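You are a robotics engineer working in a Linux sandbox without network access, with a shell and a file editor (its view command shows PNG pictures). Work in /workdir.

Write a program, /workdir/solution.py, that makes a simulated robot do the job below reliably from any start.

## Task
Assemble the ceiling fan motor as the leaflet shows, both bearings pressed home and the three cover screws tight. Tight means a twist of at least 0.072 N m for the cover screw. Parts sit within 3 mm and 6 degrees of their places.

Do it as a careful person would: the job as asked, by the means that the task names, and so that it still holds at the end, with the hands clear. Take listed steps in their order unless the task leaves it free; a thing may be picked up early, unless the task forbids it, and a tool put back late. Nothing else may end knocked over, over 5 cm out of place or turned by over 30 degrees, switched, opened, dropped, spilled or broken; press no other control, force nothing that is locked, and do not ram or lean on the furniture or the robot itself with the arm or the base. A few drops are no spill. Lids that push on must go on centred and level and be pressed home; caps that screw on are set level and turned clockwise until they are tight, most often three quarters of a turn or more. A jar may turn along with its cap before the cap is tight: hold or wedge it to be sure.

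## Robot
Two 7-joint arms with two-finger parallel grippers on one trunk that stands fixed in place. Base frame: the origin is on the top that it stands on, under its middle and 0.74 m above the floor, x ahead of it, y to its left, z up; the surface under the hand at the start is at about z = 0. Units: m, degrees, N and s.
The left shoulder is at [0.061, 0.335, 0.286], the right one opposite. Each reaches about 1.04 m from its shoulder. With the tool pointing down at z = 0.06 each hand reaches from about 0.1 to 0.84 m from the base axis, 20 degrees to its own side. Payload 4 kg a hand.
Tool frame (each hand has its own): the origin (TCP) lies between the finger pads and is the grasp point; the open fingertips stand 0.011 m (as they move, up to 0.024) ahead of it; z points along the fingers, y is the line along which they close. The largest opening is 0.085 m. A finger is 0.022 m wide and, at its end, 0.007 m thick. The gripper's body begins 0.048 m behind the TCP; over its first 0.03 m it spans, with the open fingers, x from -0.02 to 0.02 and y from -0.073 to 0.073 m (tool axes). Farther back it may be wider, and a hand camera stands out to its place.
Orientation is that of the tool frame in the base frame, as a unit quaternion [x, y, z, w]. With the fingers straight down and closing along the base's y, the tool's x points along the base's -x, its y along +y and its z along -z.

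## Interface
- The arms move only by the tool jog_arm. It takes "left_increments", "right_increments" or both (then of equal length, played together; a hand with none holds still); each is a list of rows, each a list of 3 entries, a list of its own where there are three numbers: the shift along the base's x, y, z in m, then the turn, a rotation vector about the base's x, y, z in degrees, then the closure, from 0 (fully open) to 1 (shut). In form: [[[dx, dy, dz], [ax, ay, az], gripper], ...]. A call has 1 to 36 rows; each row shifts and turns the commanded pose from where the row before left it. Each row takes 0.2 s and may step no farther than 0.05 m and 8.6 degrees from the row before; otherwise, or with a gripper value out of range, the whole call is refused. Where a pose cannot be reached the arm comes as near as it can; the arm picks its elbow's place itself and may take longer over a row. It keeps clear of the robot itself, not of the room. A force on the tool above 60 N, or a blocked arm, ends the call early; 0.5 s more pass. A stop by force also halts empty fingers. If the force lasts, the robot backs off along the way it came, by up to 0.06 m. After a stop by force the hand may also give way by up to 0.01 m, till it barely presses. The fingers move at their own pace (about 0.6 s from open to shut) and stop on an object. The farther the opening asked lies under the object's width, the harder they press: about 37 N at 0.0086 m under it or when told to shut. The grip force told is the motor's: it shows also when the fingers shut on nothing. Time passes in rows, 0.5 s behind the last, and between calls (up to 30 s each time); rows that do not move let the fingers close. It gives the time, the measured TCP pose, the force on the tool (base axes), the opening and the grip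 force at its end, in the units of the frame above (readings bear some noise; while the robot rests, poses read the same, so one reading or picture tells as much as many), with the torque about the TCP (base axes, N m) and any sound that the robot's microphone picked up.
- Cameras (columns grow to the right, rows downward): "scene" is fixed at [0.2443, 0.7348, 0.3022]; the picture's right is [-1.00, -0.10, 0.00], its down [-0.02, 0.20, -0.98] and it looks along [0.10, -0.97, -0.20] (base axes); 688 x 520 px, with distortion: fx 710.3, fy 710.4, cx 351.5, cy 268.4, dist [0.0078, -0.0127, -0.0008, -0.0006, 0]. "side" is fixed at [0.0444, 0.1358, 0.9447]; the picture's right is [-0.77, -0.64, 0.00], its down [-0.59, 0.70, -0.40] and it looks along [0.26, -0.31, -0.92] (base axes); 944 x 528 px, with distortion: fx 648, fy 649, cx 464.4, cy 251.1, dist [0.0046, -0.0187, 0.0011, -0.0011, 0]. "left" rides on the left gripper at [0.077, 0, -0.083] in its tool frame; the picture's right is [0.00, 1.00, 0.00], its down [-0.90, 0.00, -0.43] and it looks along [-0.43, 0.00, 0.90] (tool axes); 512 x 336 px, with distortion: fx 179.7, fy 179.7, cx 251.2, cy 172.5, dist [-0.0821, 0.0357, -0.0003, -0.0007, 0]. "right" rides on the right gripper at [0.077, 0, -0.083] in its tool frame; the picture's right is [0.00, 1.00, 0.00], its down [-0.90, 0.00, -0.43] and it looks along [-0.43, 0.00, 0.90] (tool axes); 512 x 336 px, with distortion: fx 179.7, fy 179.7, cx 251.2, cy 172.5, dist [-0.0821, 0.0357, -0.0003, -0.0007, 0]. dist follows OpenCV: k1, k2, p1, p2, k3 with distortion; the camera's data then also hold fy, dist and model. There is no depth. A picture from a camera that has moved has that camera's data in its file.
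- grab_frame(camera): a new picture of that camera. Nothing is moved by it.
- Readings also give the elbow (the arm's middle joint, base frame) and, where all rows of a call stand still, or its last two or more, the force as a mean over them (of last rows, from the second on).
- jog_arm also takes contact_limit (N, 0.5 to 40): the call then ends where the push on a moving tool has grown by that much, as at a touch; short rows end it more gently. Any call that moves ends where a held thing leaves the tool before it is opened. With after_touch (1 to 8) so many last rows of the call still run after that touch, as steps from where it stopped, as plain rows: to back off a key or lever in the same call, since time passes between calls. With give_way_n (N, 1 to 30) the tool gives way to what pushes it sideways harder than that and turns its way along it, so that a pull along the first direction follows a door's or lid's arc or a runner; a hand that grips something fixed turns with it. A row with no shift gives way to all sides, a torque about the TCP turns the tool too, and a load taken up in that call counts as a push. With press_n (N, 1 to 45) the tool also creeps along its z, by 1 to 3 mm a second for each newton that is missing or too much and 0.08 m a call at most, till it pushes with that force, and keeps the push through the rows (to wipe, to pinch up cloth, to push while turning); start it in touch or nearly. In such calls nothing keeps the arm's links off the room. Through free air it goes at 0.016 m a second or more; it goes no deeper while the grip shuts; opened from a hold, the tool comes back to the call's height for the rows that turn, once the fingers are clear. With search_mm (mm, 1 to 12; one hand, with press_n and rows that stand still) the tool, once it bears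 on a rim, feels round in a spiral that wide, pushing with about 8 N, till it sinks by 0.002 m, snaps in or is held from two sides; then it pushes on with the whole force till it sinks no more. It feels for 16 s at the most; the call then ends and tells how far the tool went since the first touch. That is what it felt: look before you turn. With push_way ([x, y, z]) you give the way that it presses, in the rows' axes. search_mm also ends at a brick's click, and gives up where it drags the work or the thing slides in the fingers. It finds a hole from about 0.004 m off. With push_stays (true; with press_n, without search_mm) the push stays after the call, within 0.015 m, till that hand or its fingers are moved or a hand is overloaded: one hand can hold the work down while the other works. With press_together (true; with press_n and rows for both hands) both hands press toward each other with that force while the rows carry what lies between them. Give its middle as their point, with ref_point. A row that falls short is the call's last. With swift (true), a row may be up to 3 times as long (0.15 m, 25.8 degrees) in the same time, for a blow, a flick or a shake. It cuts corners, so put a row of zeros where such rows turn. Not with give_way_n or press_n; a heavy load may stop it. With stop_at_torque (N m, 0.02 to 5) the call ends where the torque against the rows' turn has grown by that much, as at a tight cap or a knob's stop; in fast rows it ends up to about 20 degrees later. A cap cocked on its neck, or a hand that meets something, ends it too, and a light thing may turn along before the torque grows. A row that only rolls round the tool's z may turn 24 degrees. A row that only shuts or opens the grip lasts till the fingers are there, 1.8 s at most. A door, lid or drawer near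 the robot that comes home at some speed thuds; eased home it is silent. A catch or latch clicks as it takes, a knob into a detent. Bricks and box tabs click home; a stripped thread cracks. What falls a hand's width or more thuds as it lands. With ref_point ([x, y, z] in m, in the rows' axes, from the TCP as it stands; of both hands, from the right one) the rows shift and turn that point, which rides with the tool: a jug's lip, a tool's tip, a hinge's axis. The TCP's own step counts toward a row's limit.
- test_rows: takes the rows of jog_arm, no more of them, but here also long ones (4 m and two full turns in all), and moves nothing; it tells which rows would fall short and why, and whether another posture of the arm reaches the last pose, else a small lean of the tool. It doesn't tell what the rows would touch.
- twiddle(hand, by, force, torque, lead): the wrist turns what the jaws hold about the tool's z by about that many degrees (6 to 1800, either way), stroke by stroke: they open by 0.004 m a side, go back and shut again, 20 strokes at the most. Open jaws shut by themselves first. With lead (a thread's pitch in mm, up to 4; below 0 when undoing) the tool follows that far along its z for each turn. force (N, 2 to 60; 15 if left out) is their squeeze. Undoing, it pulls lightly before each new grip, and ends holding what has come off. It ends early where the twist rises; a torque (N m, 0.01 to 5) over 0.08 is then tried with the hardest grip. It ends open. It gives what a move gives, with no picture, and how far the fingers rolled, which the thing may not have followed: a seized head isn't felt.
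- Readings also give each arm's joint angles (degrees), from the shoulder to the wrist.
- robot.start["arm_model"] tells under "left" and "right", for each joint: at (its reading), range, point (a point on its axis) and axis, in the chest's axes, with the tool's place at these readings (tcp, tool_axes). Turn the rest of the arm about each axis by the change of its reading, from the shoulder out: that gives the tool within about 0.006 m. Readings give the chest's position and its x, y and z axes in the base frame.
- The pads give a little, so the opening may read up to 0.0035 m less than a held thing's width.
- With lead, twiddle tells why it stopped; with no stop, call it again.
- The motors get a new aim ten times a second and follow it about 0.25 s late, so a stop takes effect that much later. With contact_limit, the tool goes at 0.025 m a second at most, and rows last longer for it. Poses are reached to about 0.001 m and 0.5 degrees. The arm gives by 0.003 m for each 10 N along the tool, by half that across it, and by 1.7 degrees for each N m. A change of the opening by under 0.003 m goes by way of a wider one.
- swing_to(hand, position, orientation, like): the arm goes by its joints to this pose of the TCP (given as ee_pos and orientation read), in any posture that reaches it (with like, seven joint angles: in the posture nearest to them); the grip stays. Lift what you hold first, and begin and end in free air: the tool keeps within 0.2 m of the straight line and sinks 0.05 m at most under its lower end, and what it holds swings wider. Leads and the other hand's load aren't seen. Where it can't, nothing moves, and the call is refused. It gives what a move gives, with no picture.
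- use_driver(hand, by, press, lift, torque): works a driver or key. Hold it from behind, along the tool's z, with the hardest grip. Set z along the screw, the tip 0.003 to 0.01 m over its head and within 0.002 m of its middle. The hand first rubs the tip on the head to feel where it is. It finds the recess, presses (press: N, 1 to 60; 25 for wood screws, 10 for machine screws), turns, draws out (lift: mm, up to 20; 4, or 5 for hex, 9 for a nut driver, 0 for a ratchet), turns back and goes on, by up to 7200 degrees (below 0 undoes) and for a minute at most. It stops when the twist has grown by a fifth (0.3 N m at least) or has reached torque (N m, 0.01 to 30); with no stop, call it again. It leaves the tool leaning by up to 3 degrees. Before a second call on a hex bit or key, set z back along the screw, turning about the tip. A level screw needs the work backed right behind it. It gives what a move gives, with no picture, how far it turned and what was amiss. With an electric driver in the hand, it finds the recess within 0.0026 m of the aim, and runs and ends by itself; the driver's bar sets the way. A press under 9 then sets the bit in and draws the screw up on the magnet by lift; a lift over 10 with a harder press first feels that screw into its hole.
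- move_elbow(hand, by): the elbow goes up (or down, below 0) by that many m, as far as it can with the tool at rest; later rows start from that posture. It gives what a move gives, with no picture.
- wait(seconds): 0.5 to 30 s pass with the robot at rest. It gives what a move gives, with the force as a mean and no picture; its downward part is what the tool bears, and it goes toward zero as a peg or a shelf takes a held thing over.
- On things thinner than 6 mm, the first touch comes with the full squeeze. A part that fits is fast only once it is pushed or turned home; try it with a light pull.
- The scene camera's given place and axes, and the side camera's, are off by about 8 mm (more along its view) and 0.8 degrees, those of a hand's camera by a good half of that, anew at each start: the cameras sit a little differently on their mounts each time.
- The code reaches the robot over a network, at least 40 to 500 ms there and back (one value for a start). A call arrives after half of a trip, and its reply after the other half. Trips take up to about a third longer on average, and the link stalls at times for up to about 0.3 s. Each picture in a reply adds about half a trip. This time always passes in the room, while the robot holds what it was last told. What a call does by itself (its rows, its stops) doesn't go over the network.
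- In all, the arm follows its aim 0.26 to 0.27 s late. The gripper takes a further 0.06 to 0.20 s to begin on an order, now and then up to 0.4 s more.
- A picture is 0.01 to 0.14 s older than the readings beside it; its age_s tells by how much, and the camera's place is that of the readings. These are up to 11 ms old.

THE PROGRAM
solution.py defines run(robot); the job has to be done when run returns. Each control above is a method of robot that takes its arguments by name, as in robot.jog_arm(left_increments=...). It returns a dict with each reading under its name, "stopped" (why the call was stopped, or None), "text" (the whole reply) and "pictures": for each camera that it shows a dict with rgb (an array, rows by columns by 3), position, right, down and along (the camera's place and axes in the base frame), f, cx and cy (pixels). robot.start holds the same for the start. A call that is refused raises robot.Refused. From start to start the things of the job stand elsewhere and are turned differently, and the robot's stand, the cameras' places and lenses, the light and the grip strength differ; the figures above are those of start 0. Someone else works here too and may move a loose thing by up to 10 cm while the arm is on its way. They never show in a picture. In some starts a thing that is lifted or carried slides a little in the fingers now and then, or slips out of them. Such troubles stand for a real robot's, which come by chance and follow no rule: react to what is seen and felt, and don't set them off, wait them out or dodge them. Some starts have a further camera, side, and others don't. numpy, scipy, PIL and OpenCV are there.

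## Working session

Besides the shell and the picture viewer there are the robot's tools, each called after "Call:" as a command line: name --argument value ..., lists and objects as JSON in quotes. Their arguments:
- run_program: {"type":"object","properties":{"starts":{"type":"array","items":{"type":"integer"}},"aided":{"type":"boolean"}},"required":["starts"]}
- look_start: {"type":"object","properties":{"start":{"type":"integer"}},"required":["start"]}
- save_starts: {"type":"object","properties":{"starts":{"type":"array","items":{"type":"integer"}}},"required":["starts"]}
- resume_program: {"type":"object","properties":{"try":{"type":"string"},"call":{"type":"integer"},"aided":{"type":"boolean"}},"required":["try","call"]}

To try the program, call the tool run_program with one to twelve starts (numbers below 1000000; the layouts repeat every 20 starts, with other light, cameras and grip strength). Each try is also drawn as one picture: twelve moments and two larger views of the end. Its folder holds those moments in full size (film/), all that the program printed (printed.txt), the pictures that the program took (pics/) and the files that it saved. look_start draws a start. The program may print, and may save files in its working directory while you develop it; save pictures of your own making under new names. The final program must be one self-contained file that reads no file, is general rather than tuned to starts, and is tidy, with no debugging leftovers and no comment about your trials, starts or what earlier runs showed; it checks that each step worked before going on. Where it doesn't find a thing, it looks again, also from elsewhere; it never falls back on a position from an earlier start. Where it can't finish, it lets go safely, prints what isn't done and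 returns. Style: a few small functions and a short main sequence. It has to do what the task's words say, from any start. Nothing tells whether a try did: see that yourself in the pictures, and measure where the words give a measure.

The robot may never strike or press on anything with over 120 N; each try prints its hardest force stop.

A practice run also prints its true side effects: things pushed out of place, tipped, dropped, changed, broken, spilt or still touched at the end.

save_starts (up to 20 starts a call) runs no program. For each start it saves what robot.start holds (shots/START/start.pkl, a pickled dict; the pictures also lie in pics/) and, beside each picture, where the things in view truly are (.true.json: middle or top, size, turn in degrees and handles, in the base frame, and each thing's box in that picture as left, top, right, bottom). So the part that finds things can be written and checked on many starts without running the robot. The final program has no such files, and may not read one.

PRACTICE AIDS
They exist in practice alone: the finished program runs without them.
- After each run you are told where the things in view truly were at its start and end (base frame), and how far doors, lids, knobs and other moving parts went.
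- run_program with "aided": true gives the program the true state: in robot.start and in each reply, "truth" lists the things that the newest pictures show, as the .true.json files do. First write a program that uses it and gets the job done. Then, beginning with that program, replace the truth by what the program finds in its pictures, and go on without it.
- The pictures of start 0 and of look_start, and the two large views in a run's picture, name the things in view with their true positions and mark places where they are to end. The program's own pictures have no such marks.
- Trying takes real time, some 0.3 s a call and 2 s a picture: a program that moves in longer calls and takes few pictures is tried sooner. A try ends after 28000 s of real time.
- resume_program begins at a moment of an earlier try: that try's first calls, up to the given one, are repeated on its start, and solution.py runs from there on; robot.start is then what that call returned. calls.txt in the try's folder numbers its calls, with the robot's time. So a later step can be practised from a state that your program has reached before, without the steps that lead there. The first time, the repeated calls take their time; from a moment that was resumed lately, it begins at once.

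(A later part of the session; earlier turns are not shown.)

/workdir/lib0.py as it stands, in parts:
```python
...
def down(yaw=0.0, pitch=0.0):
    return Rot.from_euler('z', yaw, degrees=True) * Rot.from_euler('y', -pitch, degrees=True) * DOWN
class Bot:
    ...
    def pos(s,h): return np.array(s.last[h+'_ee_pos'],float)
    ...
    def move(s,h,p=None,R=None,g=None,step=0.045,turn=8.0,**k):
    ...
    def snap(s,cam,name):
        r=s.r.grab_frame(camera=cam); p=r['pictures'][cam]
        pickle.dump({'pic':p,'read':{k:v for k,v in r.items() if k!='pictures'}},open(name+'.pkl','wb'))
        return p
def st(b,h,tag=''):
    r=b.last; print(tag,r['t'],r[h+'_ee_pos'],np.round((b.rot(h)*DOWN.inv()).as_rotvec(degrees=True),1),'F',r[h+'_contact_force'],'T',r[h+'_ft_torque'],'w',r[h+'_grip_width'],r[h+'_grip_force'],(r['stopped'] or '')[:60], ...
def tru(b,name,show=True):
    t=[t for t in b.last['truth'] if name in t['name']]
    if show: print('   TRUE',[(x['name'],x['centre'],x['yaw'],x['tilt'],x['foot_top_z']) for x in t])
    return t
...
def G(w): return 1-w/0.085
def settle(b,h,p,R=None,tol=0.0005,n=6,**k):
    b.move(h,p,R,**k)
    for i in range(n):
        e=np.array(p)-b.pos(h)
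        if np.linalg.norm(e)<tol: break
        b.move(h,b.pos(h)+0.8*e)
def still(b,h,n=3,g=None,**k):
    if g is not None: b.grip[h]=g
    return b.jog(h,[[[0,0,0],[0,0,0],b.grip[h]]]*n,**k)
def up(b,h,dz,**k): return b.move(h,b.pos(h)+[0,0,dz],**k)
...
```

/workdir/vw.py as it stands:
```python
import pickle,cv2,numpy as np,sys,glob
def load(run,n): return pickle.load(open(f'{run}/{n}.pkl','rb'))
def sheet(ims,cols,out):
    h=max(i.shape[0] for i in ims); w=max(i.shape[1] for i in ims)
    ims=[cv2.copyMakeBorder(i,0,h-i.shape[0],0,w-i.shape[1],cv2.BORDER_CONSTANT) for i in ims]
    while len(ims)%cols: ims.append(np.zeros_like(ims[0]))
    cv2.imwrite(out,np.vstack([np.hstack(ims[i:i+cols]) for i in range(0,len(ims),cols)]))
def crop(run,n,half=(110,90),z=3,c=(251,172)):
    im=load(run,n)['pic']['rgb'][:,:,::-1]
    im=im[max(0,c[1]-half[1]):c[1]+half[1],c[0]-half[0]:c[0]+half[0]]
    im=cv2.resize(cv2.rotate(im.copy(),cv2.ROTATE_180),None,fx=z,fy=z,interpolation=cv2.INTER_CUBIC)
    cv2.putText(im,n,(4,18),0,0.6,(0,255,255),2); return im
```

View /workdir/v/a.png

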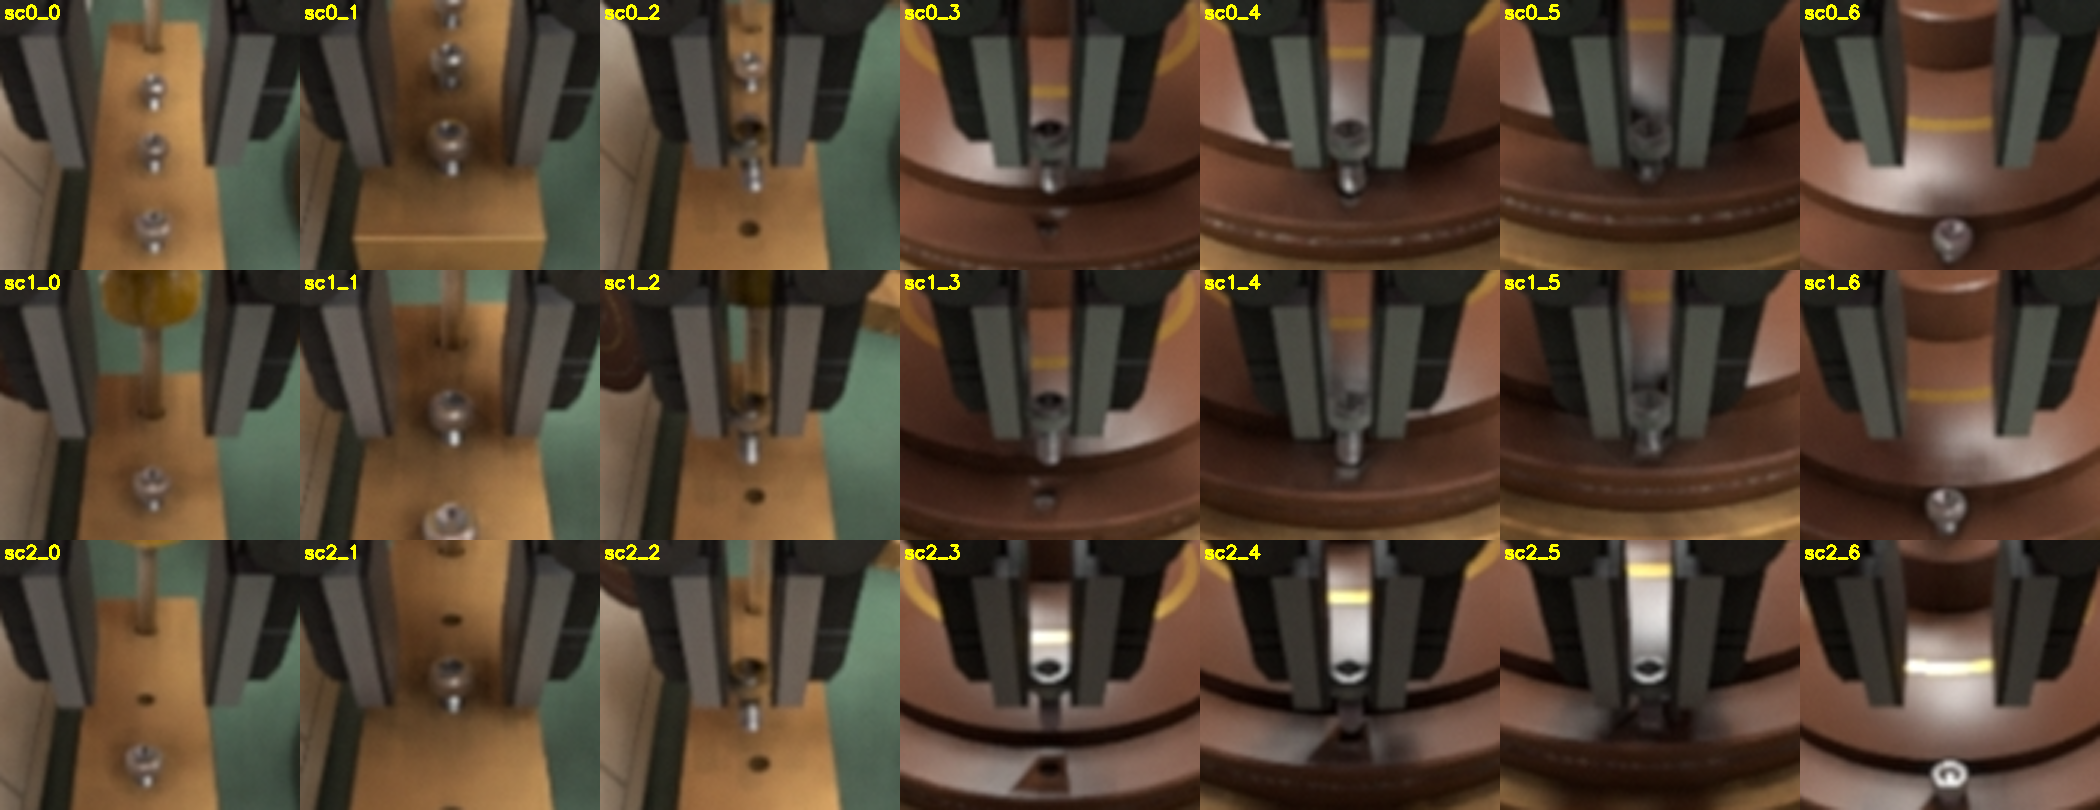

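```bash
cd /workdir; cat lib0.py > solution.py; cat >> solution.py <<'E'
def run(robot):
    b=Bot(robot); h='right'; C=np.array([0.360,-0.080])
    b.move(h,[0.45,-0.1,0.26],down(-60),g=G(0.06)); b.snap(h,'d0')
    p=tru(b,'screwdriver')[0]['centre']
    b.move(h,[p[0],p[1],0.21],down(0)); b.snap(h,'d1')
    settle(b,h,[p[0],p[1],0.135],down(0)); st(b,h,'at'); b.snap(h,'d2')
    still(b,h,4,g=1); st(b,h,'grip')
    up(b,h,0.06,step=0.006); st(b,h,'lift'); b.snap(h,'d3'); tru(b,'screwdriver')
    for k,phi in enumerate((180,60,-60)):
        H=C+0.0745*np.array([np.cos(np.radians(phi)),np.sin(np.radians(phi))])
        up(b,h,0.28-b.pos(h)[2])
        b.move(h,[*H,0.28],down(0)); b.move(h,[*H,0.2],down(0));b.snap(h,'d%d_4'%k); p=tru(b,'screwdriver')[0]['centre']
        settle(b,h,[*(b.pos(h)[:2]+H-p[:2]),0.051+0.131+0.006],down(0)); st(b,h,'over'); b.snap(h,'d%d_5'%k); tru(b,'screwdriver')
        for i in range(3):
            b.last=robot.use_driver(hand=h,by=3600,press=10,lift=4,torque=0.12); st(b,h,'drive'); b.snap(h,'d%d_6'%k); tru(b,'cover screw'); tru(b,'screwdriver'); tru(b,'lower')
            if b.last['stopped']: break
        if k==0: print(b.last['text'])
    up(b,h,0.05)
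E
```

```text
(no output)
```

Call:
resume_program --try "runs/009_start0" --call 256 --aided true

```text
start 0: the program ran to its end; ended at 713 s after 58 calls; force stops 0; side effects: fm driver is still touched; picture: runs/010_start0/film.png
truly, at the start (base frame, m): rotor ring middle [0.251, -0.306, 0.009], turned 102.0 degrees; wound stator middle [0.43, -0.264, 0.061], turned -81.0 degrees; upper motor cover middle [0.415, 0.145, 0.021], turned -70.0 degrees; grey dust seal middle [0.231, -0.133, 0.005], turned 180.0 degrees; small black bearing middle [0.201, 0.006, 0.005], turned 68.0 degrees; large red bearing middle [0.187, 0.086, 0.006], turned 75.0 degrees; cover screw middle [0.505, -0.035, 0.041], turned -90.0 degrees; cover screw middle [0.505, -0.065, 0.041], turned -90.0 degrees; cover screw middle [0.505, -0.095, 0.041], turned -90.0 degrees; yellow screwdriver middle [0.505, -0.128, 0.083], turned -90.0 degrees; stator block middle [0.43, -0.264, 0.008], turned -81.0 degrees; ceiling fan motor leaflet middle [0.637, -0.08, 0.133], turned -90.0 degrees; lower motor cover middle [0.36, -0.08, 0.018], turned -90.0 degrees; yellow sleeve middle [0.32, 0.31, 0.03], turned -90.0 degrees; black sleeve middle [0.32, 0.35, 0.03], turned -90.0 degrees; shielded bearing middle [0.44, 0.4, 0.005], turned -90.0 degrees
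truly, at the end (base frame, m): wound stator middle [0.361, -0.079, 0.066], turned -80.0 degrees; upper motor cover middle [0.361, -0.079, 0.057], turned -89.0 degrees; grey dust seal middle [0.231, -0.133, 0.005], turned 180.0 degrees; cover screw middle [0.287, -0.08, 0.038], turned -28.0 degrees; cover screw middle [0.399, -0.143, 0.042], turned -143.0 degrees; cover screw middle [0.397, -0.014, 0.038], turned -140.0 degrees; yellow screwdriver middle [0.395, -0.142, 0.181], turned -90.0 degrees; lower motor cover middle [0.361, -0.079, 0.018], turned -89.0 degrees; stator block middle [0.43, -0.265, 0.008], turned -81.0 degrees; ceiling fan motor leaflet middle [0.637, -0.08, 0.133], turned -90.0 degrees; black sleeve middle [0.32, 0.35, 0.03], turned -90.0 degrees; yellow sleeve middle [0.32, 0.31, 0.03], turned -90.0 degrees; blue sleeve middle [0.32, 0.43, 0.03], turned -90.0 degrees; shielded bearing middle [0.44, 0.4, 0.005], turned -90.0 degrees; sleeve rack middle [0.32, 0.37, 0.014], turned -90.0 degrees; large stator middle [0.36, 0.57, 0.061], turned -90.0 degrees
, 0.1878] [-0.1  0.1 -0.3] F [-0.4, -0.3, -1.3] T [0.01, 0.02, 0.0] w 0.0262 36.1  []
   TRUE [('yellow screwdriver', [0.398, -0.016, 0.135], -90.0, 1, [0.056, 0.213])]
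drive 550.0 [0.3948, -0.0163, 0.183] [-0.5  0.9 32.5] F [0.0, -0.8, -0.9] T [0.03, -0.02, 0.0] w 0.0262 35.9  [('turned', 846.0)]
   TRUE [('cover screw', [0.287, -0.08, 0.038], -29.0, 0, [0.03, 0.046]), ('cover screw', [0.398, -0.143, 0.043], 118.0, 0, [0.035, 0.051]), ('cover screw', [0.397, -0.015, 0.041], 118.0, 0, [0.033, 0.049])]
   TRUE [('yellow screwdriver', [0.395, -0.016, 0.129], -57.0, 1, [0.051, 0.208])]
   TRUE [('lower motor cover', [0.361, -0.079, 0.018], -90.0, 0, [0.0, 0.036])]
drive 598.1 [0.3949, -0.0149, 0.181] [-1.2  1.8 44.4] F [0.2, 0.7, -0.1] T [0.03, -0.09, 0.0] w 0.0262 36.3  [('turned', 818.0)]
   TRUE [('cover screw', [0.287, -0.08, 0.038], -29.0, 0, [0.03, 0.046]), ('cover screw', [0.398, -0.143, 0.043], 118.0, 0, [0.035, 0.051]), ('cover screw', [0.397, -0.015, 0.039], 40.0, 0, [0.031, 0.047])]
   TRUE [('yellow screwdriver', [0.395, -0.015, 0.127], -45.0, 1, [0.049, 0.206])]
   TRUE [('lower motor cover', [0.361, -0.079, 0.018], -90.0, 0, [0.0, 0.036])]
drive 641.2 [0.3973, -0.0134, 0.1751] [  0.6   2.5 -47.5] F [-0.8, 0.5, -0.4] T [0.04, 0.07, 0.01] w 0.0262 36.0 the twist has grown [('turned', 556.0)]
   TRUE [('cover screw', [0.287, -0.08, 0.038], -29.0, 0, [0.03, 0.046]), ('cover screw', [0.398, -0.143, 0.043], 118.0, 0, [0.035, 0.051]), ('cover screw', [0.397, -0.015, 0.038], -141.0, 0, [0.03, 0.046])]
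   TRUE [('yellow screwdriver', [0.397, -0.013, 0.121], -137.0, 1, [0.043, 0.2])]
   TRUE [('lower motor cover', [0.361, -0.079, 0.018], -90.0, 0, [0.0, 0.036])]
   TRUE [('yellow screwdriver', [0.399, -0.144, 0.147], -89.0, 3, [0.068, 0.226])]
over 648.9 [0.3946, -0.1441, 0.1883] [ 0.1 -0.1  0.2] F [0.4, -0.1, -0.4] T [0.01, 0.03, 0.04] w 0.0262 36.8  []
   TRUE [('yellow screwdriver', [0.397, -0.144, 0.134], -89.0, 3, [0.055, 0.214])]
drive 711.6 [0.3962, -0.1437, 0.1838] [ 1.9  3.1 -1.1] F [0.7, 0.2, -1.6] T [-0.03, 0.02, -0.02] w 0.0262 36.4 the bit has found no recess [('turned', 171.0)]
   TRUE [('cover screw', [0.287, -0.08, 0.038], -28.0, 0, [0.03, 0.046]), ('cover screw', [0.399, -0.143, 0.042], -143.0, 0, [0.034, 0.05]), ('cover screw', [0.397, -0.014, 0.038], -140.0, 0, [0.03, 0.046])]
   TRUE [('yellow screwdriver', [0.395, -0.142, 0.13], -90.0, 2, [0.051, 0.209])]
   TRUE [('lower motor cover', [0.361, -0.079, 0.018], -89.0, 0, [0.0, 0.036])]
```

```bash
cd /workdir; D=$(ls -d runs/* | tail -1); sed 's/cover screw//g' $D/printed.txt | cut -c1-460 | head -38; tail -1 $D/calls.txt; python3 -c "
from vw import *
sheet([crop('$D',n,(70,90),3,(251,180)) for n in ['d1','d2','d3','d0_5','d0_6']],5,'v/a.png')"
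```

```text
   TRUE [('yellow screwdriver', [0.504, -0.128, 0.083], -90.0, 2, [0.004, 0.161])]
at 305.4 [0.5037, -0.1281, 0.1356] [ 0.1 -0.3 -0.3] F [0.3, -0.8, 0.8] T [-0.01, 0.01, -0.01] w 0.0596 0.1  []
grip 307.4 [0.5037, -0.1279, 0.1359] [-0.1 -0.3 -0.3] F [0.4, -1.5, 0.5] T [-0.1, -0.02, -0.01] w 0.0262 36.9  []
lift 310.0 [0.5035, -0.1275, 0.1968] [ 0.1 -0.3 -0.3] F [-0.1, -0.5, -0.1] T [0.02, -0.02, 0.01] w 0.0262 36.4  []
   TRUE [('yellow screwdriver', [0.504, -0.128, 0.143], -90.0, 1, [0.065, 0.222])]
   TRUE [('yellow screwdriver', [0.286, -0.08, 0.148], -90.0, 1, [0.069, 0.227])]
over 317.3 [0.285, -0.0803, 0.1881] [ 0.1 -0.1 -0.5] F [0.0, 0.3, -1.2] T [-0.01, 0.0, 0.0] w 0.0262 36.4  []
   TRUE [('yellow screwdriver', [0.286, -0.081, 0.135], -90.0, 1, [0.056, 0.214])]
drive 384.7 [0.2867, -0.0806, 0.1843] [-0.1  0.4 90.1] F [-0.9, 0.6, -0.3] T [-0.05, 0.01, -0.01] w 0.0262 35.9  [('turned', 542.0)]
   TRUE [('', [0.287, -0.08, 0.041], -5.0, 0, [0.033, 0.049]), ('', [0.398, -0.143, 0.043], 118.0, 0, [0.035, 0.051]), ('', [0.397, -0.015, 0.043], -119.0, 0, [0.035, 0.051])]
   TRUE [('yellow screwdriver', [0.287, -0.081, 0.131], 0.0, 0, [0.053, 0.21])]
   TRUE [('lower motor cover', [0.361, -0.079, 0.018], -89.0, 0, [0.0, 0.036])]
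drive 434.1 [0.2856, -0.0813, 0.1811] [ -0.3   0.3 101.7] F [-0.4, 1.0, -0.3] T [-0.01, -0.01, -0.02] w 0.0262 36.7  [('turned', 909.0)]
   TRUE [('', [0.287, -0.08, 0.039], -84.0, 0, [0.031, 0.047]), ('', [0.398, -0.143, 0.043], 118.0, 0, [0.035, 0.051]), ('', [0.397, -0.015, 0.043], -119.0, 0, [0.035, 0.051])]
   TRUE [('yellow screwdriver', [0.285, -0.081, 0.128], 12.0, 0, [0.049, 0.206])]
   TRUE [('lower motor cover', [0.361, -0.079, 0.018], -90.0, 0, [0.0, 0.036])]
drive 480.2 [0.2861, -0.0801, 0.1748] [   1.1    0.6 -118.7] F [0.9, 0.2, 1.3] T [-0.05, -0.01, 0.0] w 0.0262 36.3 the twist has grown [('turned', 768.0)]
   TRUE [('', [0.287, -0.08, 0.038], -29.0, 0, [0.03, 0.046]), ('', [0.398, -0.143, 0.043], 118.0, 0, [0.035, 0.051]), ('', [0.397, -0.015, 0.043], -119.0, 0, [0.035, 0.051])]
   TRUE [('yellow screwdriver', [0.286, -0.08, 0.121], 152.0, 0, [0.043, 0.2])]
   TRUE [('lower motor cover', [0.361, -0.079, 0.018], -90.0, 0, [0.0, 0.036])]
t: 480.2
left_ee_pos: [0.3992, 0.3472, 0.3298]
left_orientation: [0.0, 1.0, -0.001, 0.0]
left_contact_force: [0.0, -0.4, 0.4]
left_ft_torque: [-0.02, 0.0, 0.04]
left_grip_width: 0.0851
left_grip_force: 0.0
left_joint angles: [-48.6, 8.7, -52.1, 96.5, 6.9, 78.2, 175.4]
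left_elbow: [0.095, 0.3786, 0.702]
right_ee_pos: [0.2861, -0.0801, 0.1748]
right_orientation: [0.86, 0.51, 0.008, -0.004]
right_contact_force: [0.9, 0.2, 1.3]
right_ft_torque: [-0.05, -0.01, 0.0]
right_grip_width: 0.0262
right_grip_force: 36.3
right_joint angles: [5.2, 22.4, -54.9, 117.3, 23.9, 50.8, -11.8]
right_elbow: [0.2171, -0.323, 0.6759]
chest position: [0.0001, 0.0001, 0.2861]
314 712.8 s jog_arm
```

View /workdir/v/a.png

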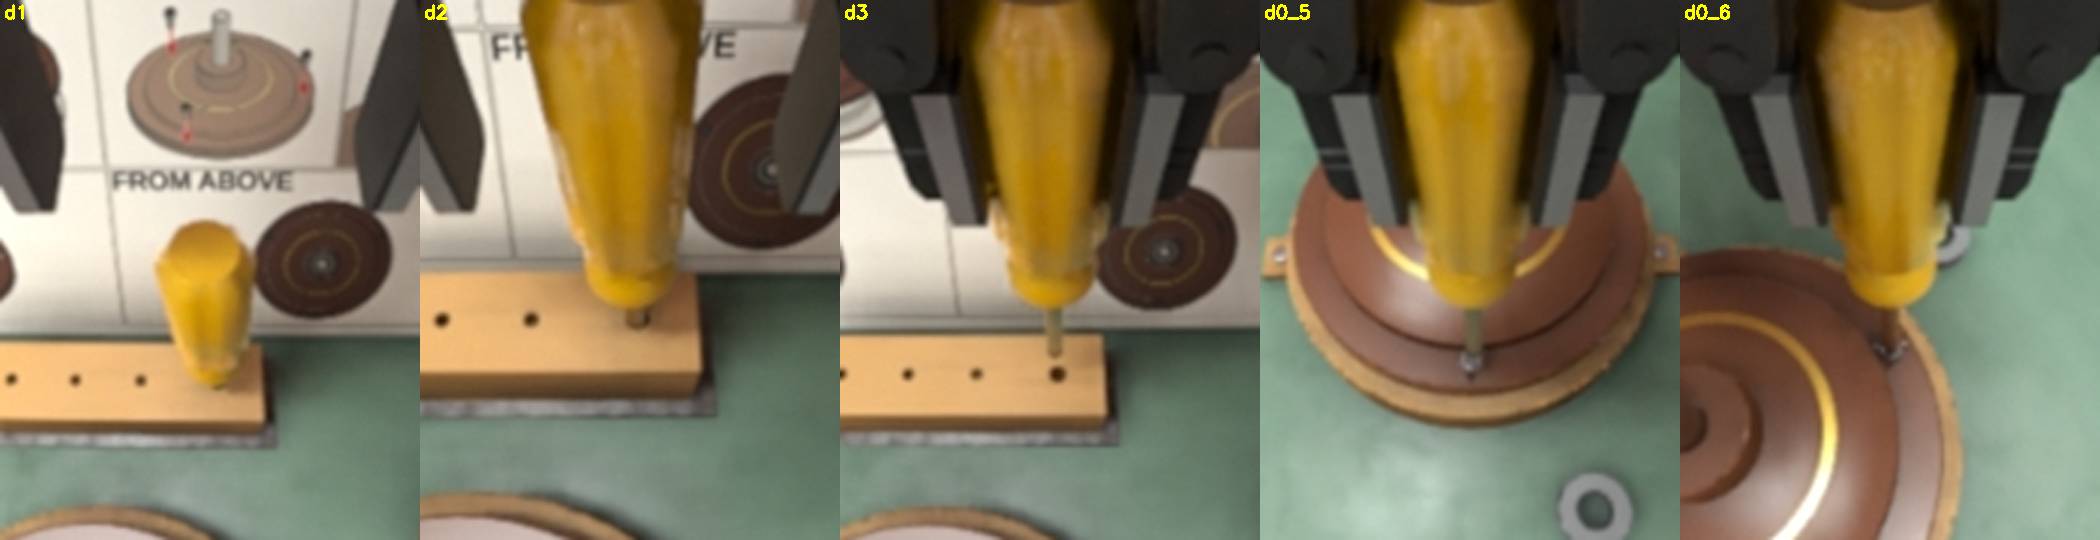

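```bash
cd /workdir; cat > t4.py <<'E'
import pickle,glob,numpy as np
from scipy.spatial.transform import Rotation as Rot
for run,h in (('runs/003_start0','left'),('runs/007_start0','right'),('runs/009_start0','right')):
    o=[]
    for f in sorted(glob.glob(run+'/*.pkl')):
        d=pickle.load(open(f,'rb')); p=d['pic']; r=d['read']
        R=Rot.from_quat(r[h+'_orientation']); Rc=Rot.from_matrix(np.array([p['right'],p['down'],p['along']]).T)
        o.append(np.r_[R.inv().apply(p['position']-np.array(r[h+'_ee_pos']))*1000,(R.inv()*Rc).as_euler('ZYX',degrees=True)])
    o=np.array(o); print(np.round(o.mean(0),2),np.round(o.std(0),2))
for s in range(6):
    r=pickle.load(open(f'shots/{s}/start.pkl','rb')); h='right'; p=r['pictures'][h]
    R=Rot.from_quat(r[h+'_orientation']); Rc=Rot.from_matrix(np.array([p['right'],p['down'],p['along']]).T)
    print(np.round(np.r_[R.inv().apply(p['position']-np.array(r[h+'_ee_pos']))*1000,(R.inv()*Rc).as_euler('ZYX',degrees=True)],2),p['f'],p['cx'],p['cy'],p['dist'])
E
python3 t4.py
cat lib0.py > solution.py; cat >> solution.py <<'E'
import time
def run(robot):
    b=Bot(robot); h='right'
    print(time.time())
    up(b,'left',0.42-b.pos('left')[2]); b.move('left',[0.34,0.235,0.42]); st(b,'left'); print(b.last['left_elbow'],b.last['left_joint angles'])
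    up(b,h,0.40-b.pos(h)[2])
    S=np.array([0.06,-0.335]); i=0
    for az,r in ((-55,0.33),(-15,0.36),(25,0.36),(62,0.40)):
        a=np.radians(az); p=S+r*np.array([np.cos(a),np.sin(a)])
        b.move(h,[*p,0.36],down(az,-25)); st(b,h); print(b.last['right_elbow'],b.last['right_joint angles']); b.snap(h,'sv%d'%i); i+=1
    r=robot.test_rows(right_increments=[[[0.1,0,-0.1],[0,0,0],0],[[-0.3,-0.3,-0.15],[0,0,90],0],[[0,0,0],[0,0,100],0]])
    print({k:v for k,v in r.items() if not k.startswith(('left','right','chest','truth'))})
    r=robot.test_rows(right_increments=[[[0.1,0,-0.1],[0,0,0],0]])
    print({k:v for k,v in r.items() if not k.startswith(('left','right','chest','truth'))})
    print(time.time())
E
```

```text
Traceback (most recent call last):
  File "/workdir/t4.py", line 7, in <module>
    R=Rot.from_quat(r[h+'_orientation']); Rc=Rot.from_matrix(np.array([p['right'],p['down'],p['along']]).T)
                    ~^^^^^^^^^^^^^^^^^^
KeyError: 'left_orientation'
```

Call:
run_program --starts '[2,3,4,14]'

```text
start 2: the program ran to its end; ended at 14 s after 13 calls; force stops 0; side effects: none; picture: runs/011_start2/film.png
truly, at the start (base frame, m): rotor ring middle [0.187, -0.592, 0.009], turned 164.0 degrees; wound stator middle [0.459, -0.609, 0.056], turned -86.0 degrees; upper motor cover middle [0.423, -0.142, 0.021], turned -79.0 degrees; grey dust seal middle [0.151, -0.381, 0.005], turned 120.0 degrees; small black bearing middle [0.288, -0.184, 0.005], turned 179.0 degrees; large red bearing middle [0.208, -0.23, 0.006], turned -36.0 degrees; cover screw middle [0.505, -0.335, 0.041], turned -90.0 degrees; cover screw middle [0.505, -0.365, 0.041], turned -90.0 degrees; cover screw middle [0.505, -0.395, 0.041],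 turned -90.0 degrees; yellow screwdriver middle [0.505, -0.428, 0.083], turned -90.0 degrees; yellow sleeve middle [0.32, 0.01, 0.03], turned -90.0 degrees; black sleeve middle [0.32, 0.05, 0.03], turned -90.0 degrees; shielded bearing middle [0.44, 0.1, 0.005], turned -90.0 degrees; red sleeve middle [0.32, 0.09, 0.03], turned -90.0 degrees; sleeve rack middle [0.32, 0.07, 0.014], turned -90.0 degrees; lower motor cover middle [0.36, -0.38, 0.018], turned -90.0 degrees
truly, at the end (base frame, m): rotor ring middle [0.187, -0.592, 0.009], turned 164.0 degrees; wound stator middle [0.459, -0.609, 0.056], turned -86.0 degrees; upper motor cover middle [0.423, -0.142, 0.021], turned -79.0 degrees; grey dust seal middle [0.151, -0.381, 0.005], turned 120.0 degrees; small black bearing middle [0.288, -0.184, 0.005], turned 179.0 degrees; large red bearing middle [0.208, -0.23, 0.006], turned -36.0 degrees; cover screw middle [0.505, -0.335, 0.041], turned -90.0 degrees; cover screw middle [0.505, -0.365, 0.041], turned -90.0 degrees; cover screw middle [0.505, -0.395, 0.041], turned -90.0 degrees; yellow sleeve middle [0.32, 0.01, 0.03], turned -90.0 degrees; black sleeve middle [0.32, 0.05, 0.03], turned -90.0 degrees; red sleeve middle [0.32, 0.09, 0.03], turned -90.0 degrees; blue sleeve middle [0.32, 0.13, 0.03], turned -90.0 degrees; sleeve rack middle [0.32, 0.07, 0.014], turned -90.0 degrees; large stator middle [0.36, 0.27, 0.061], turned -90.0 degrees; shielded bearing middle [0.44, 0.1, 0.005], turned -90.0 degrees
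1797869509.3408053
 4.6 [0.3416, 0.2316, 0.422] [0. 0. 0.] F [-0.2, -0.7, -0.1] T [0.01, -0.01, 0.03] w 0.0852 0.0  []
[0.0487, 0.3435, 0.7084] [33.3, -2.5, 13.4, 87.8, 0.6, 94.6, 160.2]
 7.8 [0.2512, -0.6091, 0.3614] [ 12.1  23.2 -54.3] F [0.3, 1.1, -0.5] T [0.02, -0.03, 0.01] w 0.0855 0.2  []
[0.2668, -0.4098, 0.6453] [-18.4, 30.7, 65.0, 75.9, -16.4, 112.6, -152.9]
 9.7 [0.4048, -0.4259, 0.3609] [  3.   25.1 -14.5] F [0.2, -0.8, 0.2] T [0.02, 0.0, -0.04] w 0.0855 0.1  []
[0.2734, -0.2794, 0.6472] [15.1, 30.5, 54.6, 71.5, -14.9, 113.0, -157.3]
 11.5 [0.3866, -0.1793, 0.3559] [-5.4 24.3 24.6] F [0.2, 0.0, 0.4] T [0.06, 0.03, -0.03] w 0.0855 0.0  []
[0.1964, -0.1838, 0.6543] [49.5, 27.8, 42.6, 72.0, -11.5, 110.7, -163.3]
 14.2 [0.2495, 0.0151, 0.3614] [-13.1  22.7  61. ] F [0.2, -0.8, -0.4] T [-0.01, -0.03, -0.05] w 0.0855 0.0  []
[0.1161, -0.1155, 0.645] [76.4, 31.1, 29.5, 62.5, -9.8, 114.3, -167.5]
{'stopped': None, 'text': 'right hand would fall short: row 2, 3 (row 2: joint 4 at its end (1 is at the shoulder); short by 0.087 m and 17.0 degrees; no clear posture reaches the last pose from here)', 'pictures': {}}
{'stopped': None, 'text': 'every row is in reach', 'every row is in reach': '', 'pictures': {}}
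1797869525.5770643

start 3: the program ran to its end; ended at 15 s after 13 calls; force stops 0; side effects: none; picture: runs/011_start3/film.png
truly, at the start (base frame, m): rotor ring middle [0.57, -0.62, 0.009], turned 57.0 degrees; wound stator middle [0.703, -0.347, 0.056], turned -118.0 degrees; upper motor cover middle [0.375, -0.161, 0.021], turned 57.0 degrees; grey dust seal middle [0.591, -0.449, 0.005], turned -77.0 degrees; small black bearing middle [0.345, -0.43, 0.005], turned 101.0 degrees; large red bearing middle [0.439, -0.487, 0.006], turned -173.0 degrees; cover screw middle [0.594, -0.162, 0.041], turned -45.0 degrees; cover screw middle [0.615, -0.184, 0.041], turned -45.0 degrees; cover screw middle [0.636, -0.205, 0.041], turned -45.0 degrees; lower motor cover middle [0.523, -0.297, 0.018], turned -45.0 degrees; ceiling fan motor leaflet middle [0.708, -0.094, 0.133], turned -45.0 degrees; yellow screwdriver middle [0.66, -0.228, 0.083], turned -45.0 degrees; yellow sleeve middle [0.219, -0.049, 0.03], turned -45.0 degrees; black sleeve middle [0.191, -0.021, 0.03], turned -45.0 degrees; shielded bearing middle [0.24, 0.099, 0.005], turned -45.0 degrees; red sleeve middle [0.163, 0.007, 0.03], turned -45.0 degrees
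truly, at the end (base frame, m): rotor ring middle [0.57, -0.62, 0.009], turned 57.0 degrees; wound stator middle [0.703, -0.347, 0.056], turned -118.0 degrees; upper motor cover middle [0.375, -0.161, 0.021], turned 57.0 degrees; grey dust seal middle [0.591, -0.449, 0.005], turned -77.0 degrees; small black bearing middle [0.345, -0.43, 0.005], turned 101.0 degrees; large red bearing middle [0.439, -0.487, 0.006], turned -173.0 degrees; cover screw middle [0.594, -0.162, 0.041], turned -45.0 degrees; cover screw middle [0.615, -0.184, 0.041], turned -45.0 degrees; cover screw middle [0.636, -0.205, 0.041], turned -45.0 degrees; black sleeve middle [0.191, -0.021, 0.03], turned -45.0 degrees; yellow sleeve middle [0.219, -0.049, 0.03], turned -45.0 degrees; red sleeve middle [0.163, 0.007, 0.03], turned -45.0 degrees; blue sleeve middle [0.134, 0.035, 0.03], turned -45.0 degrees; sleeve rack middle [0.177, -0.007, 0.014], turned -45.0 degrees; shielded bearing middle [0.24, 0.099, 0.005], turned -45.0 degrees; stator leaflet middle [0.257, 0.356, 0.133], turned -45.0 degrees
1797869510.6861954
 3.4 [0.3406, 0.2348, 0.4223] [-0.1 -0.1  0.1] F [0.2, 0.1, 0.0] T [-0.01, -0.03, -0.01] w 0.0854 0.1  []
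[0.0434, 0.3334, 0.7068] [0.6, -2.0, -16.8, 87.3, -0.7, 94.5, 162.5]
 6.6 [0.2492, -0.6064, 0.3601] [ 12.2  23.4 -54.1] F [-0.4, 1.1, -0.3] T [0.03, 0.0, -0.03] w 0.0852 0.2  []
[0.2714, -0.4037, 0.6413] [-17.2, 31.4, 67.4, 76.6, -16.9, 112.8, -151.5]
 9.4 [0.4082, -0.4318, 0.3604] [  3.4  24.4 -15.1] F [-0.5, 0.0, 1.3] T [0.01, -0.01, 0.01] w 0.0852 0.0  []
[0.2785, -0.2778, 0.6406] [15.3, 31.7, 57.6, 71.0, -16.4, 113.3, -155.4]
 12.2 [0.3858, -0.1796, 0.3599] [-5.6 24.6 24.8] F [-0.4, 0.2, 0.3] T [0.01, 0.0, -0.01] w 0.0852 0.0  []
[0.1944, -0.1792, 0.652] [51.3, 28.5, 46.1, 71.4, -12.4, 111.8, -161.7]
 14.2 [0.2497, 0.0172, 0.3572] [-13.9  22.6  61.1] F [-1.0, 0.1, -0.4] T [0.0, -0.04, 0.03] w 0.0852 0.1  []
[0.1121, -0.1079, 0.6378] [78.7, 32.1, 33.3, 62.6, -10.8, 114.2, -166.0]
{'stopped': None, 'text': 'right hand would fall short: row 2, 3 (row 2: joint 4 at its end (1 is at the shoulder); short by 0.087 m and 17.0 degrees; no clear posture reaches the last pose from here)', 'pictures': {}}
{'stopped': None, 'text': 'every row is in reach', 'every row is in reach': '', 'pictures': {}}
1797869526.6330967

start 4: the program ran to its end; ended at 15 s after 13 calls; force stops 0; side effects: none; picture: runs/011_start4/film.png
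truly, at the start (base frame, m): rotor ring middle [0.263, -0.294, 0.009], turned -158.0 degrees; wound stator middle [0.472, -0.374, 0.056], turned -107.0 degrees; upper motor cover middle [0.369, 0.144, 0.021], turned -82.0 degrees; grey dust seal middle [0.102, -0.246, 0.005], turned 139.0 degrees; small black bearing middle [0.159, 0.043, 0.005], turned -87.0 degrees; large red bearing middle [0.229, -0.145, 0.006], turned -35.0 degrees; cover screw middle [0.505, -0.035, 0.041], turned -90.0 degrees; cover screw middle [0.505, -0.065, 0.041], turned -90.0 degrees; cover screw middle [0.505, -0.095, 0.041], turned -90.0 degrees; yellow screwdriver middle [0.505, -0.128, 0.083], turned -90.0 degrees; ceiling fan motor leaflet middle [0.633, -0.068, 0.133], turned -90.0 degrees; stator block middle [0.45, -0.29, 0.008], turned -90.0 degrees; lower motor cover middle [0.36, -0.08, 0.018], turned -90.0 degrees; yellow sleeve middle [0.32, 0.31, 0.03], turned -90.0 degrees; black sleeve middle [0.32, 0.35, 0.03], turned -90.0 degrees; sleeve rack middle [0.32, 0.37, 0.014], turned -90.0 degrees
truly, at the end (base frame, m): rotor ring middle [0.263, -0.294, 0.009], turned -158.0 degrees; wound stator middle [0.472, -0.374, 0.056], turned -107.0 degrees; upper motor cover middle [0.369, 0.144, 0.021], turned -82.0 degrees; grey dust seal middle [0.102, -0.246, 0.005], turned 139.0 degrees; small black bearing middle [0.159, 0.043, 0.005], turned -87.0 degrees; large red bearing middle [0.229, -0.145, 0.006], turned -35.0 degrees; cover screw middle [0.505, -0.035, 0.041], turned -90.0 degrees; cover screw middle [0.505, -0.065, 0.041], turned -90.0 degrees; cover screw middle [0.505, -0.095, 0.041], turned -90.0 degrees; lower motor cover middle [0.36, -0.08, 0.018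], turned -90.0 degrees; yellow screwdriver middle [0.505, -0.128, 0.083], turned -90.0 degrees; yellow sleeve middle [0.32, 0.31, 0.03], turned -90.0 degrees; black sleeve middle [0.32, 0.35, 0.03], turned -90.0 degrees; red sleeve middle [0.32, 0.39, 0.03], turned -90.0 degrees; sleeve rack middle [0.32, 0.37, 0.014], turned -90.0 degrees; blue sleeve middle [0.32, 0.43, 0.03], turned -90.0 degrees
1797869509.7243054
 3.3 [0.34, 0.2354, 0.4179] [-0.1 -0.1  0. ] F [-0.2, 0.1, -0.5] T [0.0, 0.0, 0.0] w 0.0856 0.0  []
[0.0419, 0.3318, 0.7041] [-6.7, -2.0, -23.6, 88.0, -0.9, 93.8, 163.0]
 7.5 [0.252, -0.6047, 0.3597] [ 12.   23.  -53.9] F [-0.3, -0.2, -0.3] T [0.02, -0.01, -0.04] w 0.0853 0.1  []
[0.0313, -0.6063, 0.5996] [-93.3, 42.5, -81.7, 73.8, 26.7, 116.6, 141.0]
 10.3 [0.4063, -0.4286, 0.3602] [  3.4  24.9 -15.3] F [-0.6, -1.0, -0.5] T [-0.05, 0.0, -0.01] w 0.0853 0.1  []
[0.2312, -0.5431, 0.6056] [-49.4, 41.7, -73.6, 68.3, 26.2, 117.3, 146.2]
 12.4 [0.3877, -0.1818, 0.3604] [-5.8 24.8 25.2] F [-0.1, 0.7, -0.6] T [-0.02, -0.02, 0.01] w 0.0853 0.1  []
[0.3332, -0.3836, 0.6042] [-8.8, 41.8, -73.8, 68.3, 26.6, 117.7, 146.8]
 14.6 [0.2458, 0.0173, 0.3582] [-13.6  22.5  60.6] F [-0.9, 0.6, -0.5] T [-0.06, -0.06, 0.05] w 0.0853 0.1  []
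[0.2858, -0.1801, 0.6115] [35.6, 40.8, -60.0, 60.7, 23.9, 117.8, 153.6]
{'stopped': None, 'text': 'right hand would fall short: row 2, 3 (row 2: joint 4 at its end (1 is at the shoulder); short by 0.075 m and 15.0 degrees; no clear posture reaches the last pose from here)', 'pictures': {}}
{'stopped': None, 'text': 'every row is in reach', 'every row is in reach': '', 'pictures': {}}
1797869525.1682427

start 14: the program ran to its end; ended at 15 s after 13 calls; force stops 0; side effects: none; picture: runs/011_start14/film.png
truly, at the start (base frame, m): rotor ring middle [0.508, -0.631, 0.009], turned 58.0 degrees; wound stator middle [0.813, -0.442, 0.056], turned 110.0 degrees; upper motor cover middle [0.393, -0.111, 0.021], turned -33.0 degrees; grey dust seal middle [0.554, -0.433, 0.005], turned 126.0 degrees; small black bearing middle [0.391, -0.402, 0.005], turned -70.0 degrees; large red bearing middle [0.201, -0.241, 0.006], turned 157.0 degrees; yellow sleeve middle [0.219, -0.049, 0.03], turned -45.0 degrees; black sleeve middle [0.191, -0.021, 0.03], turned -45.0 degrees; red sleeve middle [0.163, 0.007, 0.03], turned -45.0 degrees; sleeve rack middle [0.177, -0.007, 0.014], turned -45.0 degrees; yellow screwdriver middle [0.66, -0.228, 0.083], turned -45.0 degrees; shielded bearing middle [0.24, 0.099, 0.005], turned -45.0 degrees; blue sleeve middle [0.134, 0.035, 0.03], turned -45.0 degrees; lower motor cover middle [0.523, -0.297, 0.018], turned -45.0 degrees; ceiling fan motor leaflet middle [0.719, -0.101, 0.133], turned -45.0 degrees
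truly, at the end (base frame, m): rotor ring middle [0.508, -0.631, 0.009], turned 58.0 degrees; wound stator middle [0.813, -0.442, 0.056], turned 110.0 degrees; upper motor cover middle [0.393, -0.111, 0.021], turned -33.0 degrees; grey dust seal middle [0.554, -0.433, 0.005], turned 126.0 degrees; small black bearing middle [0.391, -0.402, 0.005], turned -70.0 degrees; large red bearing middle [0.201, -0.241, 0.006], turned 157.0 degrees; black sleeve middle [0.191, -0.021, 0.03], turned -45.0 degrees; yellow sleeve middle [0.219, -0.049, 0.03], turned -45.0 degrees; red sleeve middle [0.163, 0.007, 0.03], turned -45.0 degrees; blue sleeve middle [0.134, 0.035, 0.03], turned -45.0 degrees; sleeve rack middle [0.177, -0.007, 0.014], turned -45.0 degrees; shielded bearing middle [0.24, 0.099, 0.005], turned -45.0 degrees; stator leaflet middle [0.257, 0.356, 0.133], turned -45.0 degrees; large stator middle [0.064, 0.163, 0.061], turned -45.0 degrees
1797869510.3240404
 3.9 [0.3454, 0.2338, 0.4193] [0. 0. 0.] F [-0.2, -0.7, -0.2] T [0.02, 0.0, -0.02] w 0.0853 0.0  []
[0.051, 0.3416, 0.7056] [26.3, -1.9, 7.6, 87.7, 0.3, 94.2, 161.3]
 7.2 [0.2508, -0.6051, 0.3586] [ 12.2  23.1 -54.3] F [0.0, -0.3, -1.3] T [-0.02, 0.02, -0.02] w 0.0851 0.2  []
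[0.2001, -0.4249, 0.6699] [-32.3, 23.3, 36.3, 76.5, -8.2, 109.0, -166.8]
 9.9 [0.4066, -0.4323, 0.3622] [  3.   25.  -14.6] F [-0.5, -0.3, 1.1] T [0.03, 0.0, -0.01] w 0.0851 0.0  []
[0.2429, -0.3497, 0.6643] [-4.3, 25.6, 19.9, 69.6, -4.6, 111.0, -171.3]
 12.7 [0.3889, -0.1824, 0.3574] [-5.  24.5 24.7] F [0.4, -0.6, -0.4] T [-0.04, -0.03, -0.02] w 0.0851 0.0  []
[0.2159, -0.2461, 0.6666] [30.2, 24.9, 10.2, 70.7, -2.6, 109.6, -175.2]
 14.8 [0.245, 0.0207, 0.3597] [-13.9  22.3  60.9] F [0.0, 0.0, 0.2] T [-0.06, 0.0, 0.0] w 0.0851 0.0  []
[0.1431, -0.1363, 0.6467] [68.3, 30.4, 11.6, 61.4, -3.6, 113.6, -175.7]
{'stopped': None, 'text': 'right hand would fall short: row 2, 3 (row 2: the arm would meet the other arm; short by 0.434 m and 87.0 degrees; no clear posture reaches the last pose from here)', 'pictures': {}}
{'stopped': None, 'text': 'every row is in reach', 'every row is in reach': '', 'pictures': {}}
1797869526.6515832
```

```bash
cd /workdir; for D in $(ls -d runs/* | tail -4); do head -1 $D/printed.txt; tail -1 $D/printed.txt; done; cat $D/printed.txt | cut -c1-1200;  python3 -c "
from vw import *
sheet([cv2.rotate(load(D,'sv%d'%i)['pic']['rgb'][:,:,::-1].copy(),cv2.ROTATE_180) for D in sorted(glob.glob('runs/*'))[-4:] for i in (3,2,1,0)],4,'v/a.png')"
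```

```text
1797869510.3240404
1797869526.6515832
1797869509.3408053
1797869525.5770643
1797869510.6861954
1797869526.6330967
1797869509.7243054
1797869525.1682427
1797869509.7243054
 3.3 [0.34, 0.2354, 0.4179] [-0.1 -0.1  0. ] F [-0.2, 0.1, -0.5] T [0.0, 0.0, 0.0] w 0.0856 0.0  []
[0.0419, 0.3318, 0.7041] [-6.7, -2.0, -23.6, 88.0, -0.9, 93.8, 163.0]
 7.5 [0.252, -0.6047, 0.3597] [ 12.   23.  -53.9] F [-0.3, -0.2, -0.3] T [0.02, -0.01, -0.04] w 0.0853 0.1  []
[0.0313, -0.6063, 0.5996] [-93.3, 42.5, -81.7, 73.8, 26.7, 116.6, 141.0]
 10.3 [0.4063, -0.4286, 0.3602] [  3.4  24.9 -15.3] F [-0.6, -1.0, -0.5] T [-0.05, 0.0, -0.01] w 0.0853 0.1  []
[0.2312, -0.5431, 0.6056] [-49.4, 41.7, -73.6, 68.3, 26.2, 117.3, 146.2]
 12.4 [0.3877, -0.1818, 0.3604] [-5.8 24.8 25.2] F [-0.1, 0.7, -0.6] T [-0.02, -0.02, 0.01] w 0.0853 0.1  []
[0.3332, -0.3836, 0.6042] [-8.8, 41.8, -73.8, 68.3, 26.6, 117.7, 146.8]
 14.6 [0.2458, 0.0173, 0.3582] [-13.6  22.5  60.6] F [-0.9, 0.6, -0.5] T [-0.06, -0.06, 0.05] w 0.0853 0.1  []
[0.2858, -0.1801, 0.6115] [35.6, 40.8, -60.0, 60.7, 23.9, 117.8, 153.6]
{'stopped': None, 'text': 'right hand would fall short: row 2, 3 (row 2: joint 4 at its end (1 is at the shoulder); short by 0.075 m and 15.0 degrees; no clear posture reaches the last pose from here)', 'pictures': {}}
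{'stopped': None, 'text': 'every row is in reach', 'every row is in reach': '', 'pictures': {}}
1797869525.1682427
```

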